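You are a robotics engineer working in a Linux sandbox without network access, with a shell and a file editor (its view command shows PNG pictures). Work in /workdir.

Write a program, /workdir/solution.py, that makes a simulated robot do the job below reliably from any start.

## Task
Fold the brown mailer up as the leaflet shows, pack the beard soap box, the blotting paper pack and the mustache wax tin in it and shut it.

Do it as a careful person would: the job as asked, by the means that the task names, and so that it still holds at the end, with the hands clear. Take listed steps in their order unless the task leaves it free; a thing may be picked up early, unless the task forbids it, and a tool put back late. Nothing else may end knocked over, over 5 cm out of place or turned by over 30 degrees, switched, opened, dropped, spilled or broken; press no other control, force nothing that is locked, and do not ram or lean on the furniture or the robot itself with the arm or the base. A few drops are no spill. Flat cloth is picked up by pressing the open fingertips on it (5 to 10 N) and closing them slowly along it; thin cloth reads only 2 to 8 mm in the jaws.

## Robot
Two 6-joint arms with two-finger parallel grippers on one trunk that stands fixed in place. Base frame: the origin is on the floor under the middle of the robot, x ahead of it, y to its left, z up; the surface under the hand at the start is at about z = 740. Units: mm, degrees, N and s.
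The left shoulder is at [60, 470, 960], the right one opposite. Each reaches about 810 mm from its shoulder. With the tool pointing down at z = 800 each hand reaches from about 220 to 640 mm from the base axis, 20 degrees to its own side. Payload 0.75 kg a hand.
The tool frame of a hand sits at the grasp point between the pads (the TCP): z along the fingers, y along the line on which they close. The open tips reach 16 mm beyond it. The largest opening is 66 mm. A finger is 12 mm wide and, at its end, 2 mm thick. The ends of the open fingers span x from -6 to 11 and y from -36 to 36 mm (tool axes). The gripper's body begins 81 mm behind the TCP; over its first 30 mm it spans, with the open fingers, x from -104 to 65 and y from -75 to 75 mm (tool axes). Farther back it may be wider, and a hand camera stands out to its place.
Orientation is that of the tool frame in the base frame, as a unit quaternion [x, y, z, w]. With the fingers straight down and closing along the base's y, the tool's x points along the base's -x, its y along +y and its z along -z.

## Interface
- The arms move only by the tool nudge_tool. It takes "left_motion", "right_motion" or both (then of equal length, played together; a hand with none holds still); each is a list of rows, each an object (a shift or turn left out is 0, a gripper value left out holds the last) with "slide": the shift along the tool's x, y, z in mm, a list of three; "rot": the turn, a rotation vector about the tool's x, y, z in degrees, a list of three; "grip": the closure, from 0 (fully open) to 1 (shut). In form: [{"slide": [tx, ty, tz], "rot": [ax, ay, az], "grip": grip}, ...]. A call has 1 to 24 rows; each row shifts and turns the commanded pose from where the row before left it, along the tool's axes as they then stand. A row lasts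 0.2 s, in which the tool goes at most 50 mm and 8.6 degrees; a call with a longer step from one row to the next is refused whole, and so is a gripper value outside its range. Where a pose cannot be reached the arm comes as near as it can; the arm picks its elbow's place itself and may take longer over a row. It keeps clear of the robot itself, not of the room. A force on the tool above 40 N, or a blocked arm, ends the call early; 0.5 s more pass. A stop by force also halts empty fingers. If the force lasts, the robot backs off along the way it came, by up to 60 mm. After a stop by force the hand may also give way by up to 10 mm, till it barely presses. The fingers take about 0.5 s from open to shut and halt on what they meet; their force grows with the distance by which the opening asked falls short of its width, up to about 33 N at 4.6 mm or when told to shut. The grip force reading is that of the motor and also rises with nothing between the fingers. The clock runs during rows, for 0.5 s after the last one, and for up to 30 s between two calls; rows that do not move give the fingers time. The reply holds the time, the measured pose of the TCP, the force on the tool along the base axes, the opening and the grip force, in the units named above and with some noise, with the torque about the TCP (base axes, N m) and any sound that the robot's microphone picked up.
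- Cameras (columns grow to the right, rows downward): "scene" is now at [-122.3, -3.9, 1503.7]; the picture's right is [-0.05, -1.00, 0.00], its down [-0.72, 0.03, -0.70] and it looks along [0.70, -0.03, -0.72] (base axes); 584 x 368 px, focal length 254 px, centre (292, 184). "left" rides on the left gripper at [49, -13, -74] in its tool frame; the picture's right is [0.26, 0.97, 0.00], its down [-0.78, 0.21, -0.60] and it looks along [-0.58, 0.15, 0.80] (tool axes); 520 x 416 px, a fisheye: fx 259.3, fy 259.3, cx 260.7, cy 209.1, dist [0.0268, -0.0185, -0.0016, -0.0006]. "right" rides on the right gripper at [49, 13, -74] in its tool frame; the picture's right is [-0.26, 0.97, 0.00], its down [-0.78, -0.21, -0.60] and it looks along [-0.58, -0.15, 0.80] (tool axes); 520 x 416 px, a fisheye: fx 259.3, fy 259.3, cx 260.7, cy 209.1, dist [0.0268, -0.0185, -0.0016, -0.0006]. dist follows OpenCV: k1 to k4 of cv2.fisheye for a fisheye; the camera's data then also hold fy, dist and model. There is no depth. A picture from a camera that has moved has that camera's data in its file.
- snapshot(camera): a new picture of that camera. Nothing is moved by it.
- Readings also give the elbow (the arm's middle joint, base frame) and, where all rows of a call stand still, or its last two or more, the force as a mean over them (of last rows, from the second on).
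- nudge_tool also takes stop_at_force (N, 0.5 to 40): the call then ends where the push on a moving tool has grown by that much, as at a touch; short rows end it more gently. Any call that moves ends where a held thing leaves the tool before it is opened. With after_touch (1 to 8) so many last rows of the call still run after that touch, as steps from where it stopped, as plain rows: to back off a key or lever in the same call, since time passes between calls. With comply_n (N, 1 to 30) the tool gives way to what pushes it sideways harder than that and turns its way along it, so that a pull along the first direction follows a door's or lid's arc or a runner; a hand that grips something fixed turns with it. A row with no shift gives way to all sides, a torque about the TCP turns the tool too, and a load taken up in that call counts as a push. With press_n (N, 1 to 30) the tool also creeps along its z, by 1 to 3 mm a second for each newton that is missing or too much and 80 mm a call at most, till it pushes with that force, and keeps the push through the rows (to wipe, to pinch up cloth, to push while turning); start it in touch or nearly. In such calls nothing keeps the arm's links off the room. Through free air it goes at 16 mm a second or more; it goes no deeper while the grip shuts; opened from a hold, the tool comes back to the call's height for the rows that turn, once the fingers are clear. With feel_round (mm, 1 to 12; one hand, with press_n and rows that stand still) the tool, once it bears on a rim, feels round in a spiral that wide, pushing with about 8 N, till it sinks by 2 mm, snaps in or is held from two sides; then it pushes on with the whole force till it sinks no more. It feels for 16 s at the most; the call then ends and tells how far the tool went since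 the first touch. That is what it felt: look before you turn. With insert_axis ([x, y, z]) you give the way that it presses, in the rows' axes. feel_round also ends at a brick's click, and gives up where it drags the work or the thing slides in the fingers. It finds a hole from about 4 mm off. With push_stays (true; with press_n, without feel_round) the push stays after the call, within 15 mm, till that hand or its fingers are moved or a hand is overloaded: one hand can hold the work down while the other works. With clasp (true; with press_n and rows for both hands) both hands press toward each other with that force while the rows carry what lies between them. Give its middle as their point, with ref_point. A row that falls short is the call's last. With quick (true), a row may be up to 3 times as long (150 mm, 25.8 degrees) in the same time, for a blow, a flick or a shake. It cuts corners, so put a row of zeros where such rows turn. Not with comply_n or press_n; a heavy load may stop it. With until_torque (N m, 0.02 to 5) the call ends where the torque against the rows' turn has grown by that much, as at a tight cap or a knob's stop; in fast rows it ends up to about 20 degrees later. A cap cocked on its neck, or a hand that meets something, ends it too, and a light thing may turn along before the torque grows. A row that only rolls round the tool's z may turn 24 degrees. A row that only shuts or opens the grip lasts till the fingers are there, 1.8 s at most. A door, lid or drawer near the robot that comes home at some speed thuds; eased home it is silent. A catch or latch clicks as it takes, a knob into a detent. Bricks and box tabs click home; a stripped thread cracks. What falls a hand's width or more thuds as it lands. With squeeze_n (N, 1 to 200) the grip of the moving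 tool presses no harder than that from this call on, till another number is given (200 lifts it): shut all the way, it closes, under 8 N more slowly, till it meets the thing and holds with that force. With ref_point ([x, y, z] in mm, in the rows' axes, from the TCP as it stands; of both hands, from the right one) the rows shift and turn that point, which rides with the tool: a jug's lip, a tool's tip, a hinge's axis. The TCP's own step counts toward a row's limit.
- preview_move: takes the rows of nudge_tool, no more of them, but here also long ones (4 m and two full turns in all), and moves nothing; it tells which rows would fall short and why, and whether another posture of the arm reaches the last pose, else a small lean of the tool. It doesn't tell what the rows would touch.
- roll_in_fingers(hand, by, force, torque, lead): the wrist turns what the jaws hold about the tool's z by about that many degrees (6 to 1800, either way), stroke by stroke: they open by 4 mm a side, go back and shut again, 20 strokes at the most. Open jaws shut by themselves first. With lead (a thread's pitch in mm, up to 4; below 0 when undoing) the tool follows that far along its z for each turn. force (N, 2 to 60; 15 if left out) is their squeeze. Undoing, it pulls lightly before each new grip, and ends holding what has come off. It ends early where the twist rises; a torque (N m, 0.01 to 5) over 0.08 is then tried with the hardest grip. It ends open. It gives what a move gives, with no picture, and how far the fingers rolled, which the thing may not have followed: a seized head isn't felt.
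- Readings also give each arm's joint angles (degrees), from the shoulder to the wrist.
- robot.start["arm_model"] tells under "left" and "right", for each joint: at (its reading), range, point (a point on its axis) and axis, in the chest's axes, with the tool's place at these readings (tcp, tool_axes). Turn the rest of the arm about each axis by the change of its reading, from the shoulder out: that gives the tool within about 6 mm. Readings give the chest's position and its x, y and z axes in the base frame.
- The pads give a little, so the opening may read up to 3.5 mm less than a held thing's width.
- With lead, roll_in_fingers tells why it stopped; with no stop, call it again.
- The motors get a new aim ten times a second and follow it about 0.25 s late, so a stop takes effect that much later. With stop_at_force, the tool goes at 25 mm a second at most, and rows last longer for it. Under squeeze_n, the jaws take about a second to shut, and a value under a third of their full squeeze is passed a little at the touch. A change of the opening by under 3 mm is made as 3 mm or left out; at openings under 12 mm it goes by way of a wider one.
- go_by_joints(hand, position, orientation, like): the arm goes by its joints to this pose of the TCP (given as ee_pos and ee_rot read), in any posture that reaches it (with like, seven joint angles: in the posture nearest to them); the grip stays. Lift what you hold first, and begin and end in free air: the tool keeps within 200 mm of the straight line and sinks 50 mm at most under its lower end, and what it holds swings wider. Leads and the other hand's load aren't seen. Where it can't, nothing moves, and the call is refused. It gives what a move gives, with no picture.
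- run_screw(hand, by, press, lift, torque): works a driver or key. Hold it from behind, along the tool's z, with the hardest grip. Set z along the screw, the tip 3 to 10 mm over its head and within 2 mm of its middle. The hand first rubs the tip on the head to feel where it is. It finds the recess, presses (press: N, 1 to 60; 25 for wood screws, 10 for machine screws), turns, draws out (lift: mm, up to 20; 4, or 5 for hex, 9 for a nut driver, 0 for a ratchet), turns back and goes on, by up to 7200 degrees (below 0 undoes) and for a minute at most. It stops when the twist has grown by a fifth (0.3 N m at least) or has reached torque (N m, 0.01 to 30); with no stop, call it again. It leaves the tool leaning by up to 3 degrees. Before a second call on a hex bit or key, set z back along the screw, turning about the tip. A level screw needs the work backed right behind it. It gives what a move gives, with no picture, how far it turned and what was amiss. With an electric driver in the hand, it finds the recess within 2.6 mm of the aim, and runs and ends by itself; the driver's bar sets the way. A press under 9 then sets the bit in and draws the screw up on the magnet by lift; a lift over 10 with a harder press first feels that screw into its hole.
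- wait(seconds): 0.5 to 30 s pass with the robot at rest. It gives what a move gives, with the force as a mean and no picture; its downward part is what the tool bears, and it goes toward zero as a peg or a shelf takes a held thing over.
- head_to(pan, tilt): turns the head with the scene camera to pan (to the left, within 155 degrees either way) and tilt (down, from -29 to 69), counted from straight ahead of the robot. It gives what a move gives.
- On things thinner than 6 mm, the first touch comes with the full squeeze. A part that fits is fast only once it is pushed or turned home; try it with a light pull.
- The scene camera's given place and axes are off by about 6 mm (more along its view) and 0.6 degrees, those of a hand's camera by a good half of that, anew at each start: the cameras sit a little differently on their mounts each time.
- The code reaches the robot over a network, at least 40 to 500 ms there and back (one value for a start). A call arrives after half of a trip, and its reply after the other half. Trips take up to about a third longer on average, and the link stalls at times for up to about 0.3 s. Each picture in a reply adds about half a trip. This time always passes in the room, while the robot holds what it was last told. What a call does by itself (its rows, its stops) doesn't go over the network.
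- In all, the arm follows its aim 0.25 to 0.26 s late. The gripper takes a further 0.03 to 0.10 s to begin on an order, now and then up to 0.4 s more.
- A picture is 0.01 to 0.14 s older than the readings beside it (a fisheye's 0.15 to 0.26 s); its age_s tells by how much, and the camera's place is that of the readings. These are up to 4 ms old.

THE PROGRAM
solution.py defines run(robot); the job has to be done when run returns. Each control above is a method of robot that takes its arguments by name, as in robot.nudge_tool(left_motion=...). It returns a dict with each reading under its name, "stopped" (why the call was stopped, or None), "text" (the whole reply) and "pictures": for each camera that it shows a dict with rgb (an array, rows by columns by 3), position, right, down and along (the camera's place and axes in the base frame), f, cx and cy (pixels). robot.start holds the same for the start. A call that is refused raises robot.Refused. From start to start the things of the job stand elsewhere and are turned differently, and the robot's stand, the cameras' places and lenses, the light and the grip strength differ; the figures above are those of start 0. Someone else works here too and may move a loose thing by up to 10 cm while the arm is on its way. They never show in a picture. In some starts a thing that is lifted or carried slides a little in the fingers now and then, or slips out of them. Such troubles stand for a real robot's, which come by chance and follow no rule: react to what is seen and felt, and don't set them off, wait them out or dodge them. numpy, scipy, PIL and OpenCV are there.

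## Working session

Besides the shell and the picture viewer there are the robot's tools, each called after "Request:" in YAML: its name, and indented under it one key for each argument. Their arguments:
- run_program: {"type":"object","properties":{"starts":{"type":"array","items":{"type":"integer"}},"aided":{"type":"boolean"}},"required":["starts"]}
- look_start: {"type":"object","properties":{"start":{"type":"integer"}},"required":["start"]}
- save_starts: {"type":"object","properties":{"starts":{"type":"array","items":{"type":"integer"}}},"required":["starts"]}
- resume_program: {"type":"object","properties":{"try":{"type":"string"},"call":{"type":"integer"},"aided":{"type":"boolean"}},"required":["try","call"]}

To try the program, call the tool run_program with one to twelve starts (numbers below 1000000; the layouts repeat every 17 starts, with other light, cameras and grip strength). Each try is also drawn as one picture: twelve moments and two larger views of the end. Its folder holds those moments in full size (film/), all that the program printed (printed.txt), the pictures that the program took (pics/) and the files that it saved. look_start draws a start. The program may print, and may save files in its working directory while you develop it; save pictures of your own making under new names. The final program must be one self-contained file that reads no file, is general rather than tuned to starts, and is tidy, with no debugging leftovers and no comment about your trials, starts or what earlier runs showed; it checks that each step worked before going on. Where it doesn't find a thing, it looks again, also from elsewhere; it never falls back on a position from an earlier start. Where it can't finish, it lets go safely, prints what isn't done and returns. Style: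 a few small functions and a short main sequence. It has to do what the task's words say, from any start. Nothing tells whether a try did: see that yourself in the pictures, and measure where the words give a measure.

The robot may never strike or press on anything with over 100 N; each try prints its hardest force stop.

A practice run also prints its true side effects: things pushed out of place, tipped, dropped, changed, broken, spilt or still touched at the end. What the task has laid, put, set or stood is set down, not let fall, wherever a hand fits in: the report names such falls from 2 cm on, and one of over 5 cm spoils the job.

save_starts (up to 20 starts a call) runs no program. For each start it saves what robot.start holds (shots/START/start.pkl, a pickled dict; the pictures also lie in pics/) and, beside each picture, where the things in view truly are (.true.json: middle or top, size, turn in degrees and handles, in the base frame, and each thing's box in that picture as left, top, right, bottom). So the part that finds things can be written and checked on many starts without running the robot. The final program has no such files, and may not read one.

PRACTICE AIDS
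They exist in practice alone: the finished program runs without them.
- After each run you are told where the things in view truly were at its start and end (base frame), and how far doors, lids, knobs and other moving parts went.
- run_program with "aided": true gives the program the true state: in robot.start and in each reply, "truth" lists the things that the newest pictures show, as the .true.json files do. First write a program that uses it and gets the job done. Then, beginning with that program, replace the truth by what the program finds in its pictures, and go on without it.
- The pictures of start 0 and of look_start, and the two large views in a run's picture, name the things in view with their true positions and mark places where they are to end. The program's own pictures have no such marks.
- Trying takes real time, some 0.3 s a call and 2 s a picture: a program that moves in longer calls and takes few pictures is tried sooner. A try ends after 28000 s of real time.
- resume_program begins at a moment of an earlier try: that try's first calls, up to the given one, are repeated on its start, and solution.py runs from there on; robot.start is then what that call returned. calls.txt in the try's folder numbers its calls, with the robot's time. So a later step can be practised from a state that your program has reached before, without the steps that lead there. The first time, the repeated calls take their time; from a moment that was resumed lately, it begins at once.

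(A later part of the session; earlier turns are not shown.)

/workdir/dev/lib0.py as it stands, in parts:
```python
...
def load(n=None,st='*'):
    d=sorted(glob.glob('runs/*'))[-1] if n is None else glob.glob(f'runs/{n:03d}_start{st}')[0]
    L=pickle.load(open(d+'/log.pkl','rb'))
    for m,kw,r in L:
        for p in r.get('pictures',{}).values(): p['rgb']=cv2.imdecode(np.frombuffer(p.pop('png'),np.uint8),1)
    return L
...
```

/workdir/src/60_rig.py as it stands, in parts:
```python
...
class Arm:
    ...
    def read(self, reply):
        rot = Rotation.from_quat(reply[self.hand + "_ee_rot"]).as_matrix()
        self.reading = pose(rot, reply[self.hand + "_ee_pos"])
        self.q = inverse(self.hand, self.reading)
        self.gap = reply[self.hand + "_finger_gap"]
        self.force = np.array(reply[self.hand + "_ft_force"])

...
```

```bash
cd /workdir; cat dev/dry.py dev/view.py dev/series.py dev/lib.py; ls runs | tail -5; ls runs/$(ls runs | tail -1)
```

```text
"""Dry run: a fake robot that follows the waypoints, with clearances to the card, table, platform and other hand."""
exec(open('/workdir/dev/lib.py').read())
from scipy.spatial import ConvexHull,cKDTree
from scipy.ndimage import distance_transform_edt as edt
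def bx(x,y,z): return np.array([(a,b,c) for a in x for b in y for c in z],float)
FING=np.array([(x,y,16.5) for x in(-1.5,7.5) for y in(0,2)]+[(-25,y,-43) for y in(0,25)]+[(19,0,-30),(19,21,-30),(27,1,-50),(27,25,-50)]+[(x,y,-72) for x in(-19,19) for y in(6.5,25)],float)
def hulls(hand,gap):
    s=SIDE[hand]
    return {'f+':FING+(0,gap/2,0),'f-':(FING+(0,gap/2,0))*(1,-1,1),'rail':bx((-17,17),(-74,74),(-72,-97)),'d405':bx((-112,-65),(-35,35),(-97,-137)),
      'motor':bx((-65,12),(-20,20),(-97,-135)),'eye':bx((43,67),(-13*s-12,-13*s+12),(-70,-94)),'stalk':bx((17,45),(-13*s-6,-13*s+6),(-80,-97)),'wrist':bx((-35,35),(-35,35),(-135,-230))}
def surf(V,d):
    H=ConvexHull(V); out=[]
    for t in V[H.simplices]:
        n=int(max(np.linalg.norm(t-np.roll(t,1,0),axis=1))/d)+1
        out+=[t[0]+(t[1]-t[0])*i/n+(t[2]-t[0])*j/n for i in range(n+1) for j in range(n+1-i)]
    out=np.array(out); _,k=np.unique(np.round(out/d*1.3),axis=0,return_index=True); return np.vstack([out[k],V])
_C={}
def cloud(hand,gap):
    key=(hand,round(gap))
    if key not in _C:
        d={}
        for n,V in hulls(hand,round(gap)).items():
            p=surf(V,2.5 if n[0]=='f' else 5)
            if n[0]=='f': d['tip'+n[1]]=p[p[:,2]>6]; d[n]=p[p[:,2]<=6]
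            else: d[n]=p
        _C[key]=(list(d),np.vstack(list(d.values())),np.concatenate([[k]*len(p) for k,p in enumerate(d.values())]))
    return _C[key]
def _sd(n):
    m=np.zeros((1000,1200),np.uint8); cv2.fillPoly(m,[np.round((np.array(PANELS[n][3])+(300,250))*16).astype(np.int32)],1,shift=3); return (edt(m==0)/2).astype(np.float32)
SD={n:_sd(n) for n in NAMES}
def panel_dist(n,T,P):
    p=apply(inv(T),P); c=np.round((p[:,:2]+(300,250))*2).astype(int); cc=np.clip(c,0,(1199,999))
    return np.hypot(SD[n][cc[:,1],cc[:,0]]+np.abs(c-cc).sum(1)/2,np.maximum(np.abs(p[:,2])-CARD/2,0))
def clearances(state,hand):
    """{(part, thing): distance}"""
    tool,gap=state[hand]; names,P,lab=cloud(hand,gap); P=apply(tool,P); out={}
    def add(thing,d):
        if d.min()<14:
            for k in np.unique(lab[d<14]): out[names[k],thing]=d[lab==k].min()
    poses=fold(state['angles'])
    for n in NAMES:
        T=state['box']@poses[n]
        if n!='floor' and abs(T[2,2]-1)<1e-4 and abs(T[2,3]-741.4)<.5: continue
        add(n,panel_dist(n,T,P))
    add('table',P[:,2]-TABLE); add('platform',np.hypot(np.maximum(P[:,0]-175,0),np.maximum(np.abs(P[:,2]-825)-9,0)))
    t2,g2=state[OTHER[hand]]
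    if np.linalg.norm(t2[:3,3]-tool[:3,3])<420:
        d=cKDTree(apply(t2,cloud(OTHER[hand],g2)[1][::3])).query(P,distance_upper_bound=45)[0]; add('other+25',d-25)
    return out
def draw(state,az=200,el=30,size=(400,330),scale=0.85,centre=(0,0,70)):
    R=ry(el)@rz(-az); B=inv(state['box']); faces=[]
    poses=fold(state['angles'])
    for n in NAMES:
        o=np.array(PANELS[n][3],float); T=poses[n]; faces.append((apply(T,np.c_[o,0*o[:,0]]),np.array([205,160,105]),T[:3,2],-500 if abs(T[2,2]-1)<1e-3 and abs(T[2,3])<.5 else 0))
    for h in SIDE:
        tool,gap=state[h]
        for V in hulls(h,gap).values():
            V=apply(B@tool,V); H=ConvexHull(V)
            for t,e in zip(V[H.simplices],H.equations):
                if (R@e[:3])[0]>0: faces.append((t,np.array([90,110,170] if h=='left' else [90,160,110]),e[:3],0))
    im=np.full((size[1],size[0],3),250,np.uint8); zb=np.full(im.shape[:2],-1e9); yy,xx=np.mgrid[:size[1],:size[0]]
    for V,col,n,bias in faces:
        p=(V-centre)@R.T; q=np.c_[size[0]/2+p[:,1]*scale,size[1]/2-p[:,2]*scale]; nn=R@n
        if abs(nn[0])<1e-3: nn[0]=1e-3
        m=np.zeros(im.shape[:2],np.uint8); pts=[np.round(q*4).astype(np.int32)]; cv2.fillPoly(m,pts,1,shift=2)
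        if len(V)>3: cv2.polylines(m,pts,True,2,1,shift=2)
        w=np.nonzero(m); dep=np.clip(p[0,0]-(nn[1]*(xx[w]-q[0,0])-nn[2]*(yy[w]-q[0,1]))/scale/nn[0],p[:,0].min(),p[:,0].max()); ok=dep>zb[w]
        w=(w[0][ok],w[1][ok]); zb[w]=dep[ok]; im[w]=(col*(0.65+0.35*abs(n@unit([-.3,.5,.8]))))[None]*np.where(m[w]==2,.5,1)[:,None]
    return im
class Dry(Rig):
    def __init__(s,box=(300,0,0),angles={}):
        s.belief=Belief(); s.belief.x[s.belief.BOX]=box[0],box[1],0,0,0,box[2]; s.belief.expect(angles,1); s.states=[]; s.label=''; s.base='floor'
        s.arms={h:Arm(h,s.belief,s._reply({k:home(k) for k in SIDE})) for h in SIDE}
    def _reply(s,ways):
        r={}
        for h,w in ways.items(): r.update({h+'_ee_rot':Rotation.from_matrix(w.tool[:3,:3]).as_quat(),h+'_ee_pos':w.tool[:3,3],h+'_finger_gap':w.gap,h+'_ft_force':[0,0,0]})
        return r
    def move(s,paths,step=20):
        for ways in zip(*paths.values()):
            starts=[s.arms[h].way for h in paths]; n=max(s.row_count(a,b,8) for a,b in zip(starts,ways)); a0=s.belief.angles(); a1=dict(a0)
            for w in ways: a1.update(getattr(w,'angles',{})); s.base=getattr(w,'base',s.base)
            for t in np.arange(1,n+1)/n:
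                for h,a,b in zip(paths,starts,ways): s.arms[h].way=a.toward(b,t)
                s.states.append(dict(label=s.label,moving=list(paths),end=t==1,angles=(A:={k:a0[k]+(a1[k]-a0[k])*t for k in a0}),box=s.belief.box()@inv(fold(A)[s.base]),**{h:(s.arms[h].way.tool,s.arms[h].way.gap) for h in SIDE}))
            s.belief.expect(a1,1)
        s.take(s._reply({h:s.arms[h].way for h in SIDE}))
    def settle(s,*a,**k): pass
    def press(s,*a,**k): pass
    def pause(s,t): pass
    def grip(s,hand,gap): s.go(hand,s.arms[hand].way.shifted(0*UP,gap)); return gap
    def look(s,*a,**k): return 1
    def feel(s,hand,way,force,direction=-UP,*a,**k):
        s.go(hand,way); return way
    def report(s,limit=8,only=None):
        for label in dict.fromkeys(st['label'] for st in s.states):
            if only and not any(label.startswith(o) for o in only): continue
            worst={}; Q={h:[] for h in SIDE}
            for i,st in enumerate(s.states):
                if st['label']!=label: continue
                for h in SIDE:
                    q=inverse(h,st[h][0]); w=np.linalg.norm(apply(st[h][0],(0,0,-HAND))-shoulder(h))
                    if h in st['moving']: Q[h].append([w,*q])
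                    for (part,thing),d in clearances(st,h).items():
                        k=(h[0]+':'+part,thing)
                        if d<limit and d<worst.get(k,(99,))[0]-.01: worst[k]=(d,i)
            ids=[i for i,st in enumerate(s.states) if st['label']==label]
            txt=f'{label} [{ids[0]}-{ids[-1]}]'
            for h,q in Q.items():
                if q: q=np.array(q); txt+=f' {h[0]}: reach {q[:,0].max():.0f} j2 {q[:,2].max():.0f} roll {q[:,4].min():.0f}..{q[:,4].max():.0f} bend {q[:,5].min():.0f}..{q[:,5].max():.0f} twist {q[:,6].min():.0f}..{q[:,6].max():.0f}'+(' ELBOW' if q[:,3].max()>172 else '')
            print(txt); w=[f'{k[0]}/{k[1].replace("left ","L").replace("right ","R")} {d:.0f}@{i}' for k,(d,i) in worst.items() if not(k[1] in('table','floor') and d>-1.5 and ('tip' in k[0] or d>2 and ':f' in k[0]))]
            if w: print('    ',', '.join(w))
    def show(s,ids,views=((200,30),),cols=4,**k): sheet([draw(s.states[i],a,e,**k) for a,e in views for i in ids],cols=cols,labels=list(ids)*len(views))
_last=[None]; _spot=Hand.spot; _way=Hand.way
def _spot2(s,panel,point,angles,base='floor'): _last[0]=dict(angles,base=base); return _spot(s,panel,point,angles,base)
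Hand.spot=_spot2
def _way2(s,*a,**k):
    w=_way(s,*a,**k)
    if _last[0] is not None: w.base=_last[0].pop('base'); w.angles={n.replace('left',s.name):v for n,v in _last[0].items()}; _last[0]=None
    return w
Hand.way=_way2
def mark(rig,label,*a,**k): rig.label=f'{label}#{len(rig.states)}'
def say(*a): pass
def survey(rig,*a,**k): rig.base='floor'
def now(*a): return []
def joint_margin(hand,tool):
    q=inverse(hand,tool); w=np.linalg.norm(apply(tool,(0,0,-HAND))-shoulder(hand))
    return min((590-w)/2,2*(66-q[1]),q[4]-20,170-abs(q[3]),170-abs(q[5]),(170-q[2]))
def search(rig,ids,hand,points,headings=range(-180,180,15),leans=(0,15,25,35,45),towards=(45,60,75,90,105,120,135),gap=0,top=8,skip=('tip',)):
    """the best stances for a hand that stands still through these states"""
    H=Hand(rig,hand); out=[]
    for p in points:
        for hd in headings:
            for ln in leans:
                for tw in (towards if ln else (90,)):
                    w=_way(H,np.array([*p,1.4][:3],float),(hd,ln,tw),gap); jm=joint_margin(hand,w.tool)
                    if jm<0: continue
                    worst=(14,'')
                    for i in ids:
                        st=dict(rig.states[i]); st[hand]=(w.tool,gap)
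                        for (part,thing),d in clearances(st,hand).items():
                            if thing in('table','floor') and part[:-1] in('tip','f'): d=14 if d>1 or part[0]=='t' else 0
                            if thing=='other+25': d+=10
                            if d<worst[0]: worst=(d,f'{part}/{thing}@{i}')
                        if worst[0]<1: break
                    out.append((round(min(worst[0],jm/1.5),1),round(jm),tuple(p),(hd,ln,tw),worst[1]))
    for o in sorted(out,key=lambda o:(-o[0],-o[1]))[:top]: print(*o)
def _score(a):
    H,states,stance,panel,gap,finger,other=_S[0],_S[1],a,*_S[2:]
    out=[]
    for angles,point in states:
        w=_way(H,np.array(point,float),stance,gap,finger); jm=joint_margin(H.name,w.tool)/1.5
        if jm<0: out.append((jm,'joints')); continue
        st=dict(angles={**H.rig.belief.angles(),**angles},box=H.rig.belief.box()); st[H.name]=(w.tool,gap); st[OTHER[H.name]]=other
        worst=(min(14,jm),'joints' if jm<14 else '')
        for (part,thing),d in clearances(st,H.name).items():
            if part[:-1]=='tip' and thing in panel: continue
            if part[:-1]=='f' and thing in panel: d=5*d+3
            if thing=='other+25': d+=10
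            if d<worst[0]: worst=(d,f'{part}/{thing}')
        out.append(worst)
    return out
_S=[]
def stances(H,states,panel,gap=0,finger=0,headings=range(-180,180,20),leans=(25,40,55),towards=(60,75,90,105,120),top=6):
    """states: (angles, tip point). Prints the best constant stances and the best that change evenly."""
    import multiprocessing as mp, itertools
    O=H.rig.arms[OTHER[H.name]].way; _S[:]=H,states,panel,gap,finger,(O.tool,O.gap)
    G=list(itertools.product(headings,leans,towards))
    with mp.Pool(os.cpu_count()) as p: R=p.map(_score,G,8)
    D=np.array([[d for d,_ in r] for r in R]); G=np.array(G,float)
    for k in np.argsort(-D.min(1)-.01*D.mean(1))[:top]: print('const',G[k],D[k].round(0),R[k][D[k].argmin()][1])
    n=len(states); tree=cKDTree(G); res=[]
    for i in np.nonzero(D[:,0]>4)[0]:
        js=np.nonzero((D[:,-1]>4)&(np.abs(G-G[i])<=(80,30,45)).all(1))[0]
        if len(js):
            d=np.array([D[tree.query(G[i]+(G[js]-G[i])*t/(n-1))[1],t] for t in range(n)]).T; sc=d.min(1)+.05*d.mean(1)-.004*np.abs(G[js]-G[i]).sum(1); b=sc.argmax(); res.append((sc[b],G[i],G[js[b]],d[b].round(0)))
    for r in sorted(res,key=lambda r:-r[0])[:top]: print('even',*r[1:])
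def watch(*a): pass
"""view.py run start labels(comma) [az,el;az,el] [scale] [centre]: render true states; label@cam shows the snapshot"""
exec(open('/workdir/dev/dry.py').read())
L=load(int(sys.argv[1]),sys.argv[2]); labels=sys.argv[3].split(',')
views=[tuple(map(float,v.split(','))) for v in (sys.argv[4] if len(sys.argv)>4 else '200,30').split(';')]
scale=float(sys.argv[5]) if len(sys.argv)>5 else .85; centre=eval(sys.argv[6]) if len(sys.argv)>6 else (0,0,70)
S={}; last={}
for m,kw,r in L:
    if m=='snapshot': last.update(r['pictures'])
    if m=='note' and kw['tag']=='state': S[kw['label']]=dict(kw,pics=dict(last))
ims=[];lab=[]
for l in labels:
    if '@' in l:
        l,c=l.split('@'); p=S[l]['pics'][c]
        if c=='scene':
            P=Picture(p); u,v=P.project(apply(inv(P.pose)@S[l]['box'],(0,0,50))).astype(int); u=np.clip(u,80,504); v=np.clip(v,66,302); ims.append(cv2.resize(p['rgb'][v-66:v+66,u-80:u+80],(400,330),interpolation=cv2.INTER_CUBIC))
        else: ims.append(cv2.resize(p['rgb'],(412,330),interpolation=cv2.INTER_AREA))
        lab.append(l)
    else:
        for a,e in views: ims.append(draw(S[l],a,e,scale=scale,centre=centre)); lab.append(l)
sheet(ims,cols=min(4,len(ims)) if len(ims)!=6 else 3,labels=lab)
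"""series.py run start names(comma) [from_label to_label]: the true hinge angles after each call"""
exec(open('/workdir/dev/lib.py').read())
def short(n): return n[13:].replace('lid wing','wing').replace('wall top','top').replace(' wall','').replace(' flap','')
L=load(int(sys.argv[1]),sys.argv[2]); names=sys.argv[3].split(','); last=None; on=len(sys.argv)<5 or sys.argv[4]=='-'; out=[]
for m,kw,r in L:
    if m=='note':
        if kw['tag']=='state':
            on=on or kw['label']==sys.argv[4]
            if on: out.append('\n<'+kw['label']+'>')
            if len(sys.argv)>5 and kw['label']==sys.argv[5]: break
        continue
    d={short(x['name']):x['now'] for x in r.get('truth') or [] if 'now' in x}; v='/'.join(f'{d[n]:.0f}' if n in d else '-' for n in names)
    if v!=last and on: out.append(v)
    last=v
print(' '.join(out))
import glob,pickle,json,sys,os
for _f in sorted(glob.glob('/workdir/src/[0-8]*.py')): exec(compile(open(_f).read(),_f,'exec'))
sys.path.insert(0,'/workdir/dev')
from lib0 import sheet,load,pics
def overlay(p,edges=None,camera=None,angles=None,s=2):
    im=cv2.resize(p['rgb'],None,fx=s,fy=s,interpolation=cv2.INTER_CUBIC)
    if camera is not None:
        P=Picture(p); poses=fold(angles)
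        for n in NAMES:
            o=np.array(PANELS[n][3],float); o=np.vstack([np.linspace(a,b,8) for a,b in zip(o,np.roll(o,-1,0))])
            c=apply(inv(camera)@poses[n],np.c_[o,np.zeros(len(o))]); q=(P.project(c)+.5)*s-.5
            if c[:,2].min()>5: cv2.polylines(im,[(q*4).astype(np.int32)],True,(0,120,255),1,cv2.LINE_AA,2)
    if edges is not None:
        for a,g,h in zip(edges['at'],edges['agree'],edges['hidden']):
            cv2.circle(im,tuple((((a+.5)*s-.5)*4).astype(int)),5,(0,255,0) if g else (120,120,120) if h else (255,0,0),-1,cv2.LINE_AA,2)
    return im
TRUE=np.load('/workdir/dev/true_poses.npy')
def mpose(x,y,yaw): return pose(rz(yaw),[x,y,TABLE+CARD/2])
def true_pose(st): x,y,a=TRUE[st%17]; return mpose(x,y,a+90)
def rpose(r,h): return pose(Rotation.from_quat(r[h+'_ee_rot']).as_matrix(),r[h+'_ee_pos'])
def plot(series,path='/tmp/a.png',cols=3,size=(420,300)):
    """series: list of (title,[(x,y),...])"""
    ims=[]
    for title,cs in series:
        im=np.full((size[1],size[0],3),255,np.uint8); X=np.concatenate([c[0] for c in cs]); Y=np.concatenate([c[1] for c in cs])
        x0,x1,y0,y1=X.min(),X.max()+1e-9,Y.min(),Y.max()+1e-9
        f=lambda x,y:(int(45+(x-x0)/(x1-x0)*(size[0]-60)),int(size[1]-25-(y-y0)/(y1-y0)*(size[1]-55)))
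        for t in np.linspace(0,1,5):
            x,y=x0+t*(x1-x0),y0+t*(y1-y0); cv2.line(im,f(x,y0),f(x,y1),(225,225,225)); cv2.line(im,f(x0,y),f(x1,y),(225,225,225))
            cv2.putText(im,f'{x:.3g}',(f(x,y0)[0]-15,size[1]-8),0,.35,(0,0,0)); cv2.putText(im,f'{y:.3g}',(2,f(x0,y)[1]),0,.35,(0,0,0))
        for (x,y),col in zip(cs,[(0,0,200),(200,0,0),(0,150,0),(200,120,0),(150,0,150),(0,150,150)]*3):
            pts=[f(a,b) for a,b in zip(x,y)]; cv2.polylines(im,[np.array(pts)],False,col,1,cv2.LINE_AA)
            for p in pts: cv2.circle(im,p,2,col,-1)
        ims.append(im)
    sheet(ims,path,cols,labels=[s[0] for s in series])
031_start15
032_start15
033_start15
034_start15
035_start15
calls.txt
film
film.png
log.pkl
pics
printed.txt
solution.py
```

```bash
cd /workdir; dev/ss 2>&1 | sed -n '/ears left/,$p' | cut -c1-170; python3 - <<'E'
exec(open('/workdir/dev/lib.py').read())
L=load(35,'15')
for m,kw,r in L[::-1]:
    if r.get('truth'):
        for t in r['truth']: print({k:v for k,v in t.items() if k not in('box',)})
        break
E
```

```text
[6] T ears left front 90 back 89 LfrontE 89 LbackE 91 RfrontE 97 RbackE 89 | box 362 -32 742 -1 0 bel [363.4 -24.2   0. ] F [ 1  1 -2] [ 2  1 11]
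[7] 0 0 -0 89 91 90 89 | want [ -8 192   3] off [-1.3 -2.7  0.3] gap 66 F [-1 13  2] [ 0 -6 19]
[7] -0 15 36 89 91 90 89 | want [ -8 182  46] off [ -1.9 -14.1   8.6] gap 66 F [2 4 0] [ 0 -8 19]
[7] -0 14 38 89 91 90 89 | want [ -8 182  46] off [ -2.2 -16.2  10.2] gap 66 F [1 4 0] [ 0 -6 20]
[7] 0 -1 16 89 91 90 89 | want [ -8 197  17] off [-2.6  1.8 -0.4] gap 66 F [ 1 -1  1] [ 0  0 20]
[7] 0 -1 16 89 91 90 89 | want [ -8 192   3] off [-1.6 -7.4  1.7] gap 66 F [ 2 10  4] [ 1 -7 21]
[7] 41 10 33 89 91 92 89 | want [ -8 129  96] off [ -6.9 -10.6   3.2] gap 66 F [-2  2  0] [ 1 -3 19]
[7] 41 10 33 89 91 92 89 | want [ -8 129  96] off [ -6.5 -11.    3.4] gap 66 F [-1  3  1] [ 1 -4 19]
[8] T pry left inner front 92 back 89 Louter 41 Ltop 10 Linner 33 LfrontE 89 LbackE 91 RfrontE 97 RbackE 89 | box 361 -33 743 -1 2 bel [361.9 -29.5  -0.8] F [-1  3  1] [ 
[8] 90 10 32 90 91 90 - | want [ -8  43 110] off [-3.7 -0.9  2.3] gap 26 F [-2  5  0] [ 0 -1 20]
[8] - 1 18 89 - 90 88 | want [ -8 193 140] off [-1.6  0.8  0.8] gap 25 F [ 3 -2  0] [ 2  1 20]
[9] T raised left front 90 back 88 Louter 49 Linner 18 LfrontE 89 RfrontE 97 RbackE 89 | box 361 -33 742 -1 0 bel [361.9 -29.5  -0.8] F [1 0 1] [ 2  0 21]
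[9] 52 4 24 89 91 90 88 | want [ -8 186  95] off [-1.4 -1.9  1.7] gap 66 F [-2  2  1] [ 0  0 21]
[9] 71 3 22 89 91 90 88 | want [ -8 148 109] off [-2.3 -1.3  0.5] gap 66 F [-1  3  0] [ 0  0 20]
[9] 90 4 22 90 91 90 88 | want [ -8 107 110] off [-2.3 -1.1  0.6] gap 66 F [-2  3 -1] [ 1  0 20]
[9] 90 12 36 90 91 90 88 | want [-8 90 98] off [-1.9 -1.6  0.4] gap 66 F [-1  3  2] [ 0 -1 19]
[9] 90 14 49 90 91 90 88 | want [-8 83 87] off [-2.  -0.8  0. ] gap 66 F [-3  4  1] [ 1 -2 19]
[9] 90 15 64 90 91 90 88 | want [-8 77 75] off [-2.8  0.5 -0.2] gap 66 F [-1  2  3] [ 0  0 20]
[9] 90 14 81 90 91 90 88 | want [-8 75 62] off [-2.2  1.4 -1.1] gap 66 F [-1  3  2] [ 1  0 19]
[9] 90 12 97 90 91 90 88 | want [-8 69 51] off [-2.9 -0.3 -0.7] gap 53 F [-2  2  2] [ 1 -2 18]
[9] 90 10 114 90 91 90 88 | want [-8 71 39] off [-4.6  0.  -1.7] gap 50 F [1 0 2] [ 1 -1 19]
[9] 87 9 128 89 90 90 88 | want [-8 74 29] off [-4.1 -0.  -1.1] gap 42 F [ 1 -1  2] [ 1 -1 19]
[9] 90 8 139 90 90 90 88 | want [-8 79 22] off [-3.6 -1.2  0.2] gap 34 F [ 1 -1  1] [ 0  0 19]
[9] 90 24 135 90 90 90 88 | want [-8 84 19] off [-3.6 -2.1  1.6] gap 24 F [-3  3  1] [ 0 -1 19]
[9] 90 48 126 90 90 90 88 | want [-8 90 18] off [-3.6 -2.6  1.4] gap 13 F [-1  3  0] [ 1  0 20]
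[10] T rolled left front 90 back 88 Louter 90 Ltop 49 Linner 125 LfrontE 90 LbackE 90 RfrontE 97 RbackE 89 | box 361 -33 742 -1 0 bel [361.9 -29.5  -0.8] F [-1  3  0] [ 1
[10] 90 59 121 90 90 90 88 | want [-8 90 18] off [-3.  -1.   1.2] gap 8 F [-3  5  3] [ 0 -1 19]
[10] 89 43 112 89 90 90 88 | want [-8 90 18] off [-3.4 -3.2  1.8] gap 45 F [-1  0  2] [ 0 -1 19]
[11] shares 0.81
[12] T side left Ltop 31 Linner 76 RfrontE 97 RbackE 89 | box 361 -29 741 0 0 bel [363.  -28.6  -0.6] F [ 2 -1  0] [3 2 0]
[13] shares 0.87
[14] 0 1 -0 97 89 90 86 | want [ -8 192   8] off [ 0.2 -2.9 -2.3] gap 66 F [ 0 13  0] [ 0  9 19]
[14] 0 -2 11 97 89 90 - | want [ -8 182  50] off [ -6.9 -23.5   5.2] gap 66 F [ 0  0 -2] [ 0  7 17]
[14] 0 -2 11 97 89 90 - | want [ -8 182  50] off [ -5.9 -24.5   6.7] gap 66 F [ 1  0 -2] [-1  7 16]
[14] 0 -2 11 97 89 90 86 | want [ -8 197  21] off [-1.7  0.5 -3.2] gap 66 F [-1  0  2] [ 1  0 17]
[14] 0 -0 12 97 89 90 86 | want [ -8 192   7] off [ 0.2 -4.7 -2.2] gap 66 F [ 0 11  2] [-2 10 18]
[14] 44 10 28 97 89 91 - | want [ -8 129 100] off [ -4.6 -11.    0.4] gap 66 F [-2  4  0] [ 0  4 16]
[14] 44 10 28 97 89 91 - | want [ -8 129 100] off [ -4.  -11.7   0.7] gap 66 F [-2  2  0] [ 0  3 16]
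[15] T pry left inner front 91 Louter 45 Ltop 31 Linner 76 LfrontE 89 LbackE 89 Router 44 Rtop 10 Rinner 28 RfrontE 97 RbackE 89 | box 365 -30 743 0 1 bel [363.6 -29.1  -
[15] 90 14 32 97 - 90 - | want [ -8  43 110] off [-0.7 -1.9 -1.4] gap 26 F [-2  5  0] [ 2  0 18]
[15] - 1 15 97 - 89 86 | want [ -8 193 140] off [ 0.9 -1.2  0.6] gap 26 F [ 3 -2 -1] [ 0  1 17]
[16] T raised right front 89 back 86 Louter 45 Ltop 31 Linner 76 LfrontE 89 LbackE 89 Router 49 Rinner 15 RfrontE 97 | box 365 -30 742 0 0 bel [363.6 -29.1  -0.4] F [-1  
[16] 51 6 24 97 - 89 86 | want [ -8 186  95] off [ 0.4 -2.2 -0.2] gap 66 F [-1  4  3] [-1  0 15]
[16] 72 4 20 97 89 90 - | want [ -8 148 109] off [-1.  -2.2 -1.2] gap 66 F [-2  3  0] [-1  0 16]
[16] 90 6 21 97 90 89 - | want [ -8 107 110] off [-1.1 -2.1 -1.4] gap 66 F [-2  4  0] [-1  2 16]
[16] 90 15 35 97 90 90 - | want [-8 90 98] off [-1.1 -1.6 -1.9] gap 66 F [-2  3  2] [-1  1 17]
[16] 90 18 47 97 91 90 - | want [-8 83 87] off [-1.1 -1.6 -1.9] gap 66 F [-1  3  3] [ 0  0 17]
[16] 90 18 62 97 91 90 - | want [-8 77 75] off [-1.1 -0.6 -2.2] gap 66 F [-2  3  3] [ 1  0 17]
[16] 90 19 79 97 91 90 - | want [-8 75 62] off [-0.6 -0.6 -3.5] gap 66 F [-3  3  3] [-1  1 16]
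[16] 90 18 93 97 90 90 86 | want [-8 69 51] off [-1.7 -1.3 -3. ] gap 53 F [-2  2  2] [ 0  1 17]
[16] 90 16 111 97 90 90 86 | want [-8 71 39] off [-1.  -0.6 -4.4] gap 48 F [-1  0  2] [-1  0 16]
[16] 87 15 124 92 89 90 86 | want [-8 74 29] off [-1.  -0.8 -3.2] gap 43 F [0 0 2] [ 0  2 17]
[16] 90 14 136 90 90 90 86 | want [-8 79 22] off [ 0.2 -1.8 -2. ] gap 34 F [1 0 2] [ 0  2 17]
[16] ERR ['main:1143', 'steps:1139', 'roll_side:1039', 'push:834', '_move:1086', 'move:634'] Unfinished('a move was stopped: stopped in row 2 (right hand): the held thing
{'name': 'brown mailer', 'centre': [365.0, -29.0, 741.0], 'size': [186.0, 113.0, 3.0], 'yaw': -90.0, 'tilt': 0, 'foot_top_z': [740.0, 743.0]}
{'name': 'beard soap box', 'centre': [407.0, 363.0, 750.0], 'size': [66.0, 42.0, 20.0], 'yaw': -117.0, 'tilt': 0, 'foot_top_z': [740.0, 760.0]}
{'name': 'brown mailer inside', 'top': [369.0, -29.0, 743.0], 'size': [142.0, 86.0], 'yaw': -90.0}
{'name': 'mustache wax tin', 'centre': [373.0, -285.0, 749.0], 'size': [41.0, 42.0, 19.0], 'yaw': -153.0, 'tilt': 0, 'foot_top_z': [740.0, 759.0]}
{'name': 'brown mailer right inner wall', 'centre': [365.0, -109.0, 781.0], 'handles': [[365.0, -102.0, 758.0]], 'moves': 'turns', 'axis': [-1.0, 0.0, 0.0], 'pivot': [365.0, -118.0, 810.0], 'now': 131.9, 'shut_open': [90.0, 0.0]}
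{'name': 'brown mailer right outer wall', 'centre': [365.0, -122.0, 773.0], 'moves': 'turns', 'axis': [-1.0, 0.0, 0.0], 'pivot': [365.0, -122.0, 741.0], 'now': 90.4, 'shut_open': [90.0, 0.0]}
{'name': 'brown mailer right front ear', 'centre': [334.0, -119.0, 772.0], 'handles': [[353.0, -119.0, 768.0]], 'moves': 'turns', 'axis': [0.0, 0.0, 1.0], 'pivot': [309.0, -119.0, 774.0], 'now': 90.0, 'shut_open': [90.0, 0.0]}
{'name': 'brown mailer right wall top', 'centre': [365.0, -120.0, 808.0], 'moves': 'turns', 'axis': [-1.0, 0.0, 0.0], 'pivot': [365.0, -122.0, 804.0], 'now': 30.5, 'shut_open': [90.0, 0.0]}
{'name': 'brown mailer front wall', 'centre': [309.0, -29.0, 773.0], 'moves': 'turns', 'axis': [0.0, 1.0, 0.0], 'pivot': [309.0, -29.0, 741.0], 'now': 89.8, 'shut_open': [90.0, 0.0]}
{'name': 'brown mailer right back ear', 'centre': [399.0, -119.0, 773.0], 'handles': [[379.0, -119.0, 771.0]], 'moves': 'turns', 'axis': [-0.07, 0.0, -1.0], 'pivot': [424.0, -119.0, 774.0], 'now': 90.0, 'shut_open': [90.0, 0.0]}
{'name': 'brown mailer left front ear', 'centre': [334.0, 62.0, 772.0], 'handles': [[353.0, 62.0, 768.0]], 'moves': 'turns', 'axis': [0.0, 0.0, -1.0], 'pivot': [308.0, 61.0, 774.0], 'now': 88.5, 'shut_open': [90.0, 0.0]}
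{'name': 'brown mailer left inner wall', 'centre': [365.0, 83.0, 807.0], 'handles': [[365.0, 62.0, 818.0]], 'moves': 'turns', 'axis': [1.0, 0.0, 0.0], 'pivot': [365.0, 110.0, 793.0], 'now': 76.4, 'shut_open': [90.0, 0.0]}
{'name': 'brown mailer left outer wall', 'centre': [365.0, 87.0, 764.0], 'moves': 'turns', 'axis': [1.0, 0.0, 0.0], 'pivot': [365.0, 64.0, 742.0], 'now': 45.4, 'shut_open': [90.0, 0.0]}
{'name': 'brown mailer left back ear', 'centre': [399.0, 62.0, 773.0], 'handles': [[379.0, 62.0, 771.0]], 'moves': 'turns', 'axis': [0.07, 0.0, 1.0], 'pivot': [424.0, 61.0, 774.0], 'now': 88.8, 'shut_open': [90.0, 0.0]}
{'name': 'brown mailer back wall', 'centre': [424.0, -29.0, 773.0], 'moves': 'turns', 'axis': [0.0, -1.0, 0.0], 'pivot': [422.0, -29.0, 741.0], 'now': 85.9, 'shut_open': [90.0, 0.0]}
{'name': 'brown mailer left wall top', 'centre': [365.0, 109.0, 790.0], 'moves': 'turns', 'axis': [1.0, 0.0, 0.0], 'pivot': [365.0, 109.0, 786.0], 'now': 31.0, 'shut_open': [90.0, 0.0]}
```

```bash
cd /workdir; python3 dev/view.py 35 15 "rolled left,rolled left@scene,side left@scene" "180,5" 1.6 "(0,60,50)"; ls runs/035_start15/pics | tail -20
```

```text
424_left.json
424_left.png
454_scene.json
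454_scene.png
459_scene.json
459_scene.png
473_scene.json
473_scene.png
485_scene.json
485_scene.png
486_scene.json
486_scene.png
493_scene.json
493_scene.png
500_right.json
500_right.png
518_scene.json
518_scene.png
523_scene.json
523_scene.png
```

View /tmp/a.png

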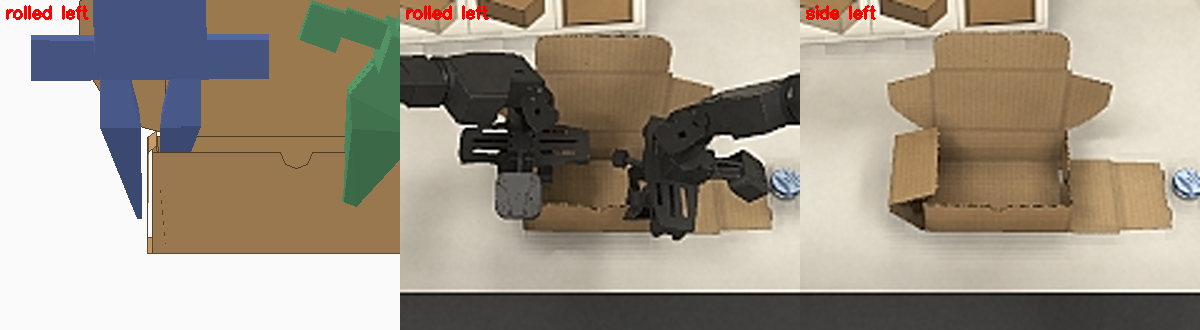

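```bash
cd /workdir; python3 - <<'E'
exec(open('/workdir/dev/lib.py').read())
L=load(35,'15')
for m,kw,r in L[::-1]:
    if r.get('stopped'):
        print(r['stopped']); print(r['text'][:1500]); print([k for k in r]); break
E
```

```text
stopped in row 2 (right hand): the held thing left the tool; the commanded pose is now the measured one
time: 864.7
left_ee_pos: [312.2, 14.9, 788.4]
left_ee_rot: [0.715, -0.675, 0.126, 0.135]
left_ft_force: [-1.2, 0.2, 1.1]
left_torque: [-0.11, -0.08, 0.06]
left_finger_gap: 2.1
left_grip_force: 24.1
left_joint angles: [56.6, 36.6, 0.0, 92.8, 20.9, 34.3, 134.3]
left_elbow: [185.0, 280.9, 1164.9]
right_ee_pos: [352.1, -114.3, 774.4]
right_ee_rot: [0.999, 0.009, 0.001, -0.037]
right_ft_force: [-0.3, -2.3, 1.2]
right_torque: [-0.04, -0.08, 0.02]
right_finger_gap: 21.9
right_grip_force: 5.5
right_joint angles: [49.5, 35.3, 0.0, 95.7, 3.7, 45.6, -134.1]
right_elbow: [204.0, -301.1, 1170.1]
left joints allow a turn about the tool's z of: [310.0, -40.0]
right joints allow a turn about the tool's z of: [310.0, -40.0]
chest position: [-0.2, -0.2, 960.1]
chest axes: [[1.0, 0.0, 0.0001], [0.0, 1.0, 0.0], [-0.0001, 0.0, 1.0]]
head pan, tilt: [0.0, 55.1]
stopped in row 2 (right hand): the held thing left the tool; the commanded pose is now the measured one
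['stopped', 'text', 'time', 'left_ee_pos', 'left_ee_rot', 'left_ft_force', 'left_torque', 'left_finger_gap', 'left_grip_force', 'left_joint angles', 'left_elbow', 'right_ee_pos', 'right_ee_rot', 'right_ft_force', 'right_torque', 'right_finger_gap', 'right_grip_force', 'right_joint angles', 'right_elbow', "left joints allow a turn about the tool's z of", "right joints allow a turn about the tool's z of", 'chest position', 'chest axes', 'head pan, tilt', 'stopped in row 2 (right hand)', 'truth', 'pictures']
```

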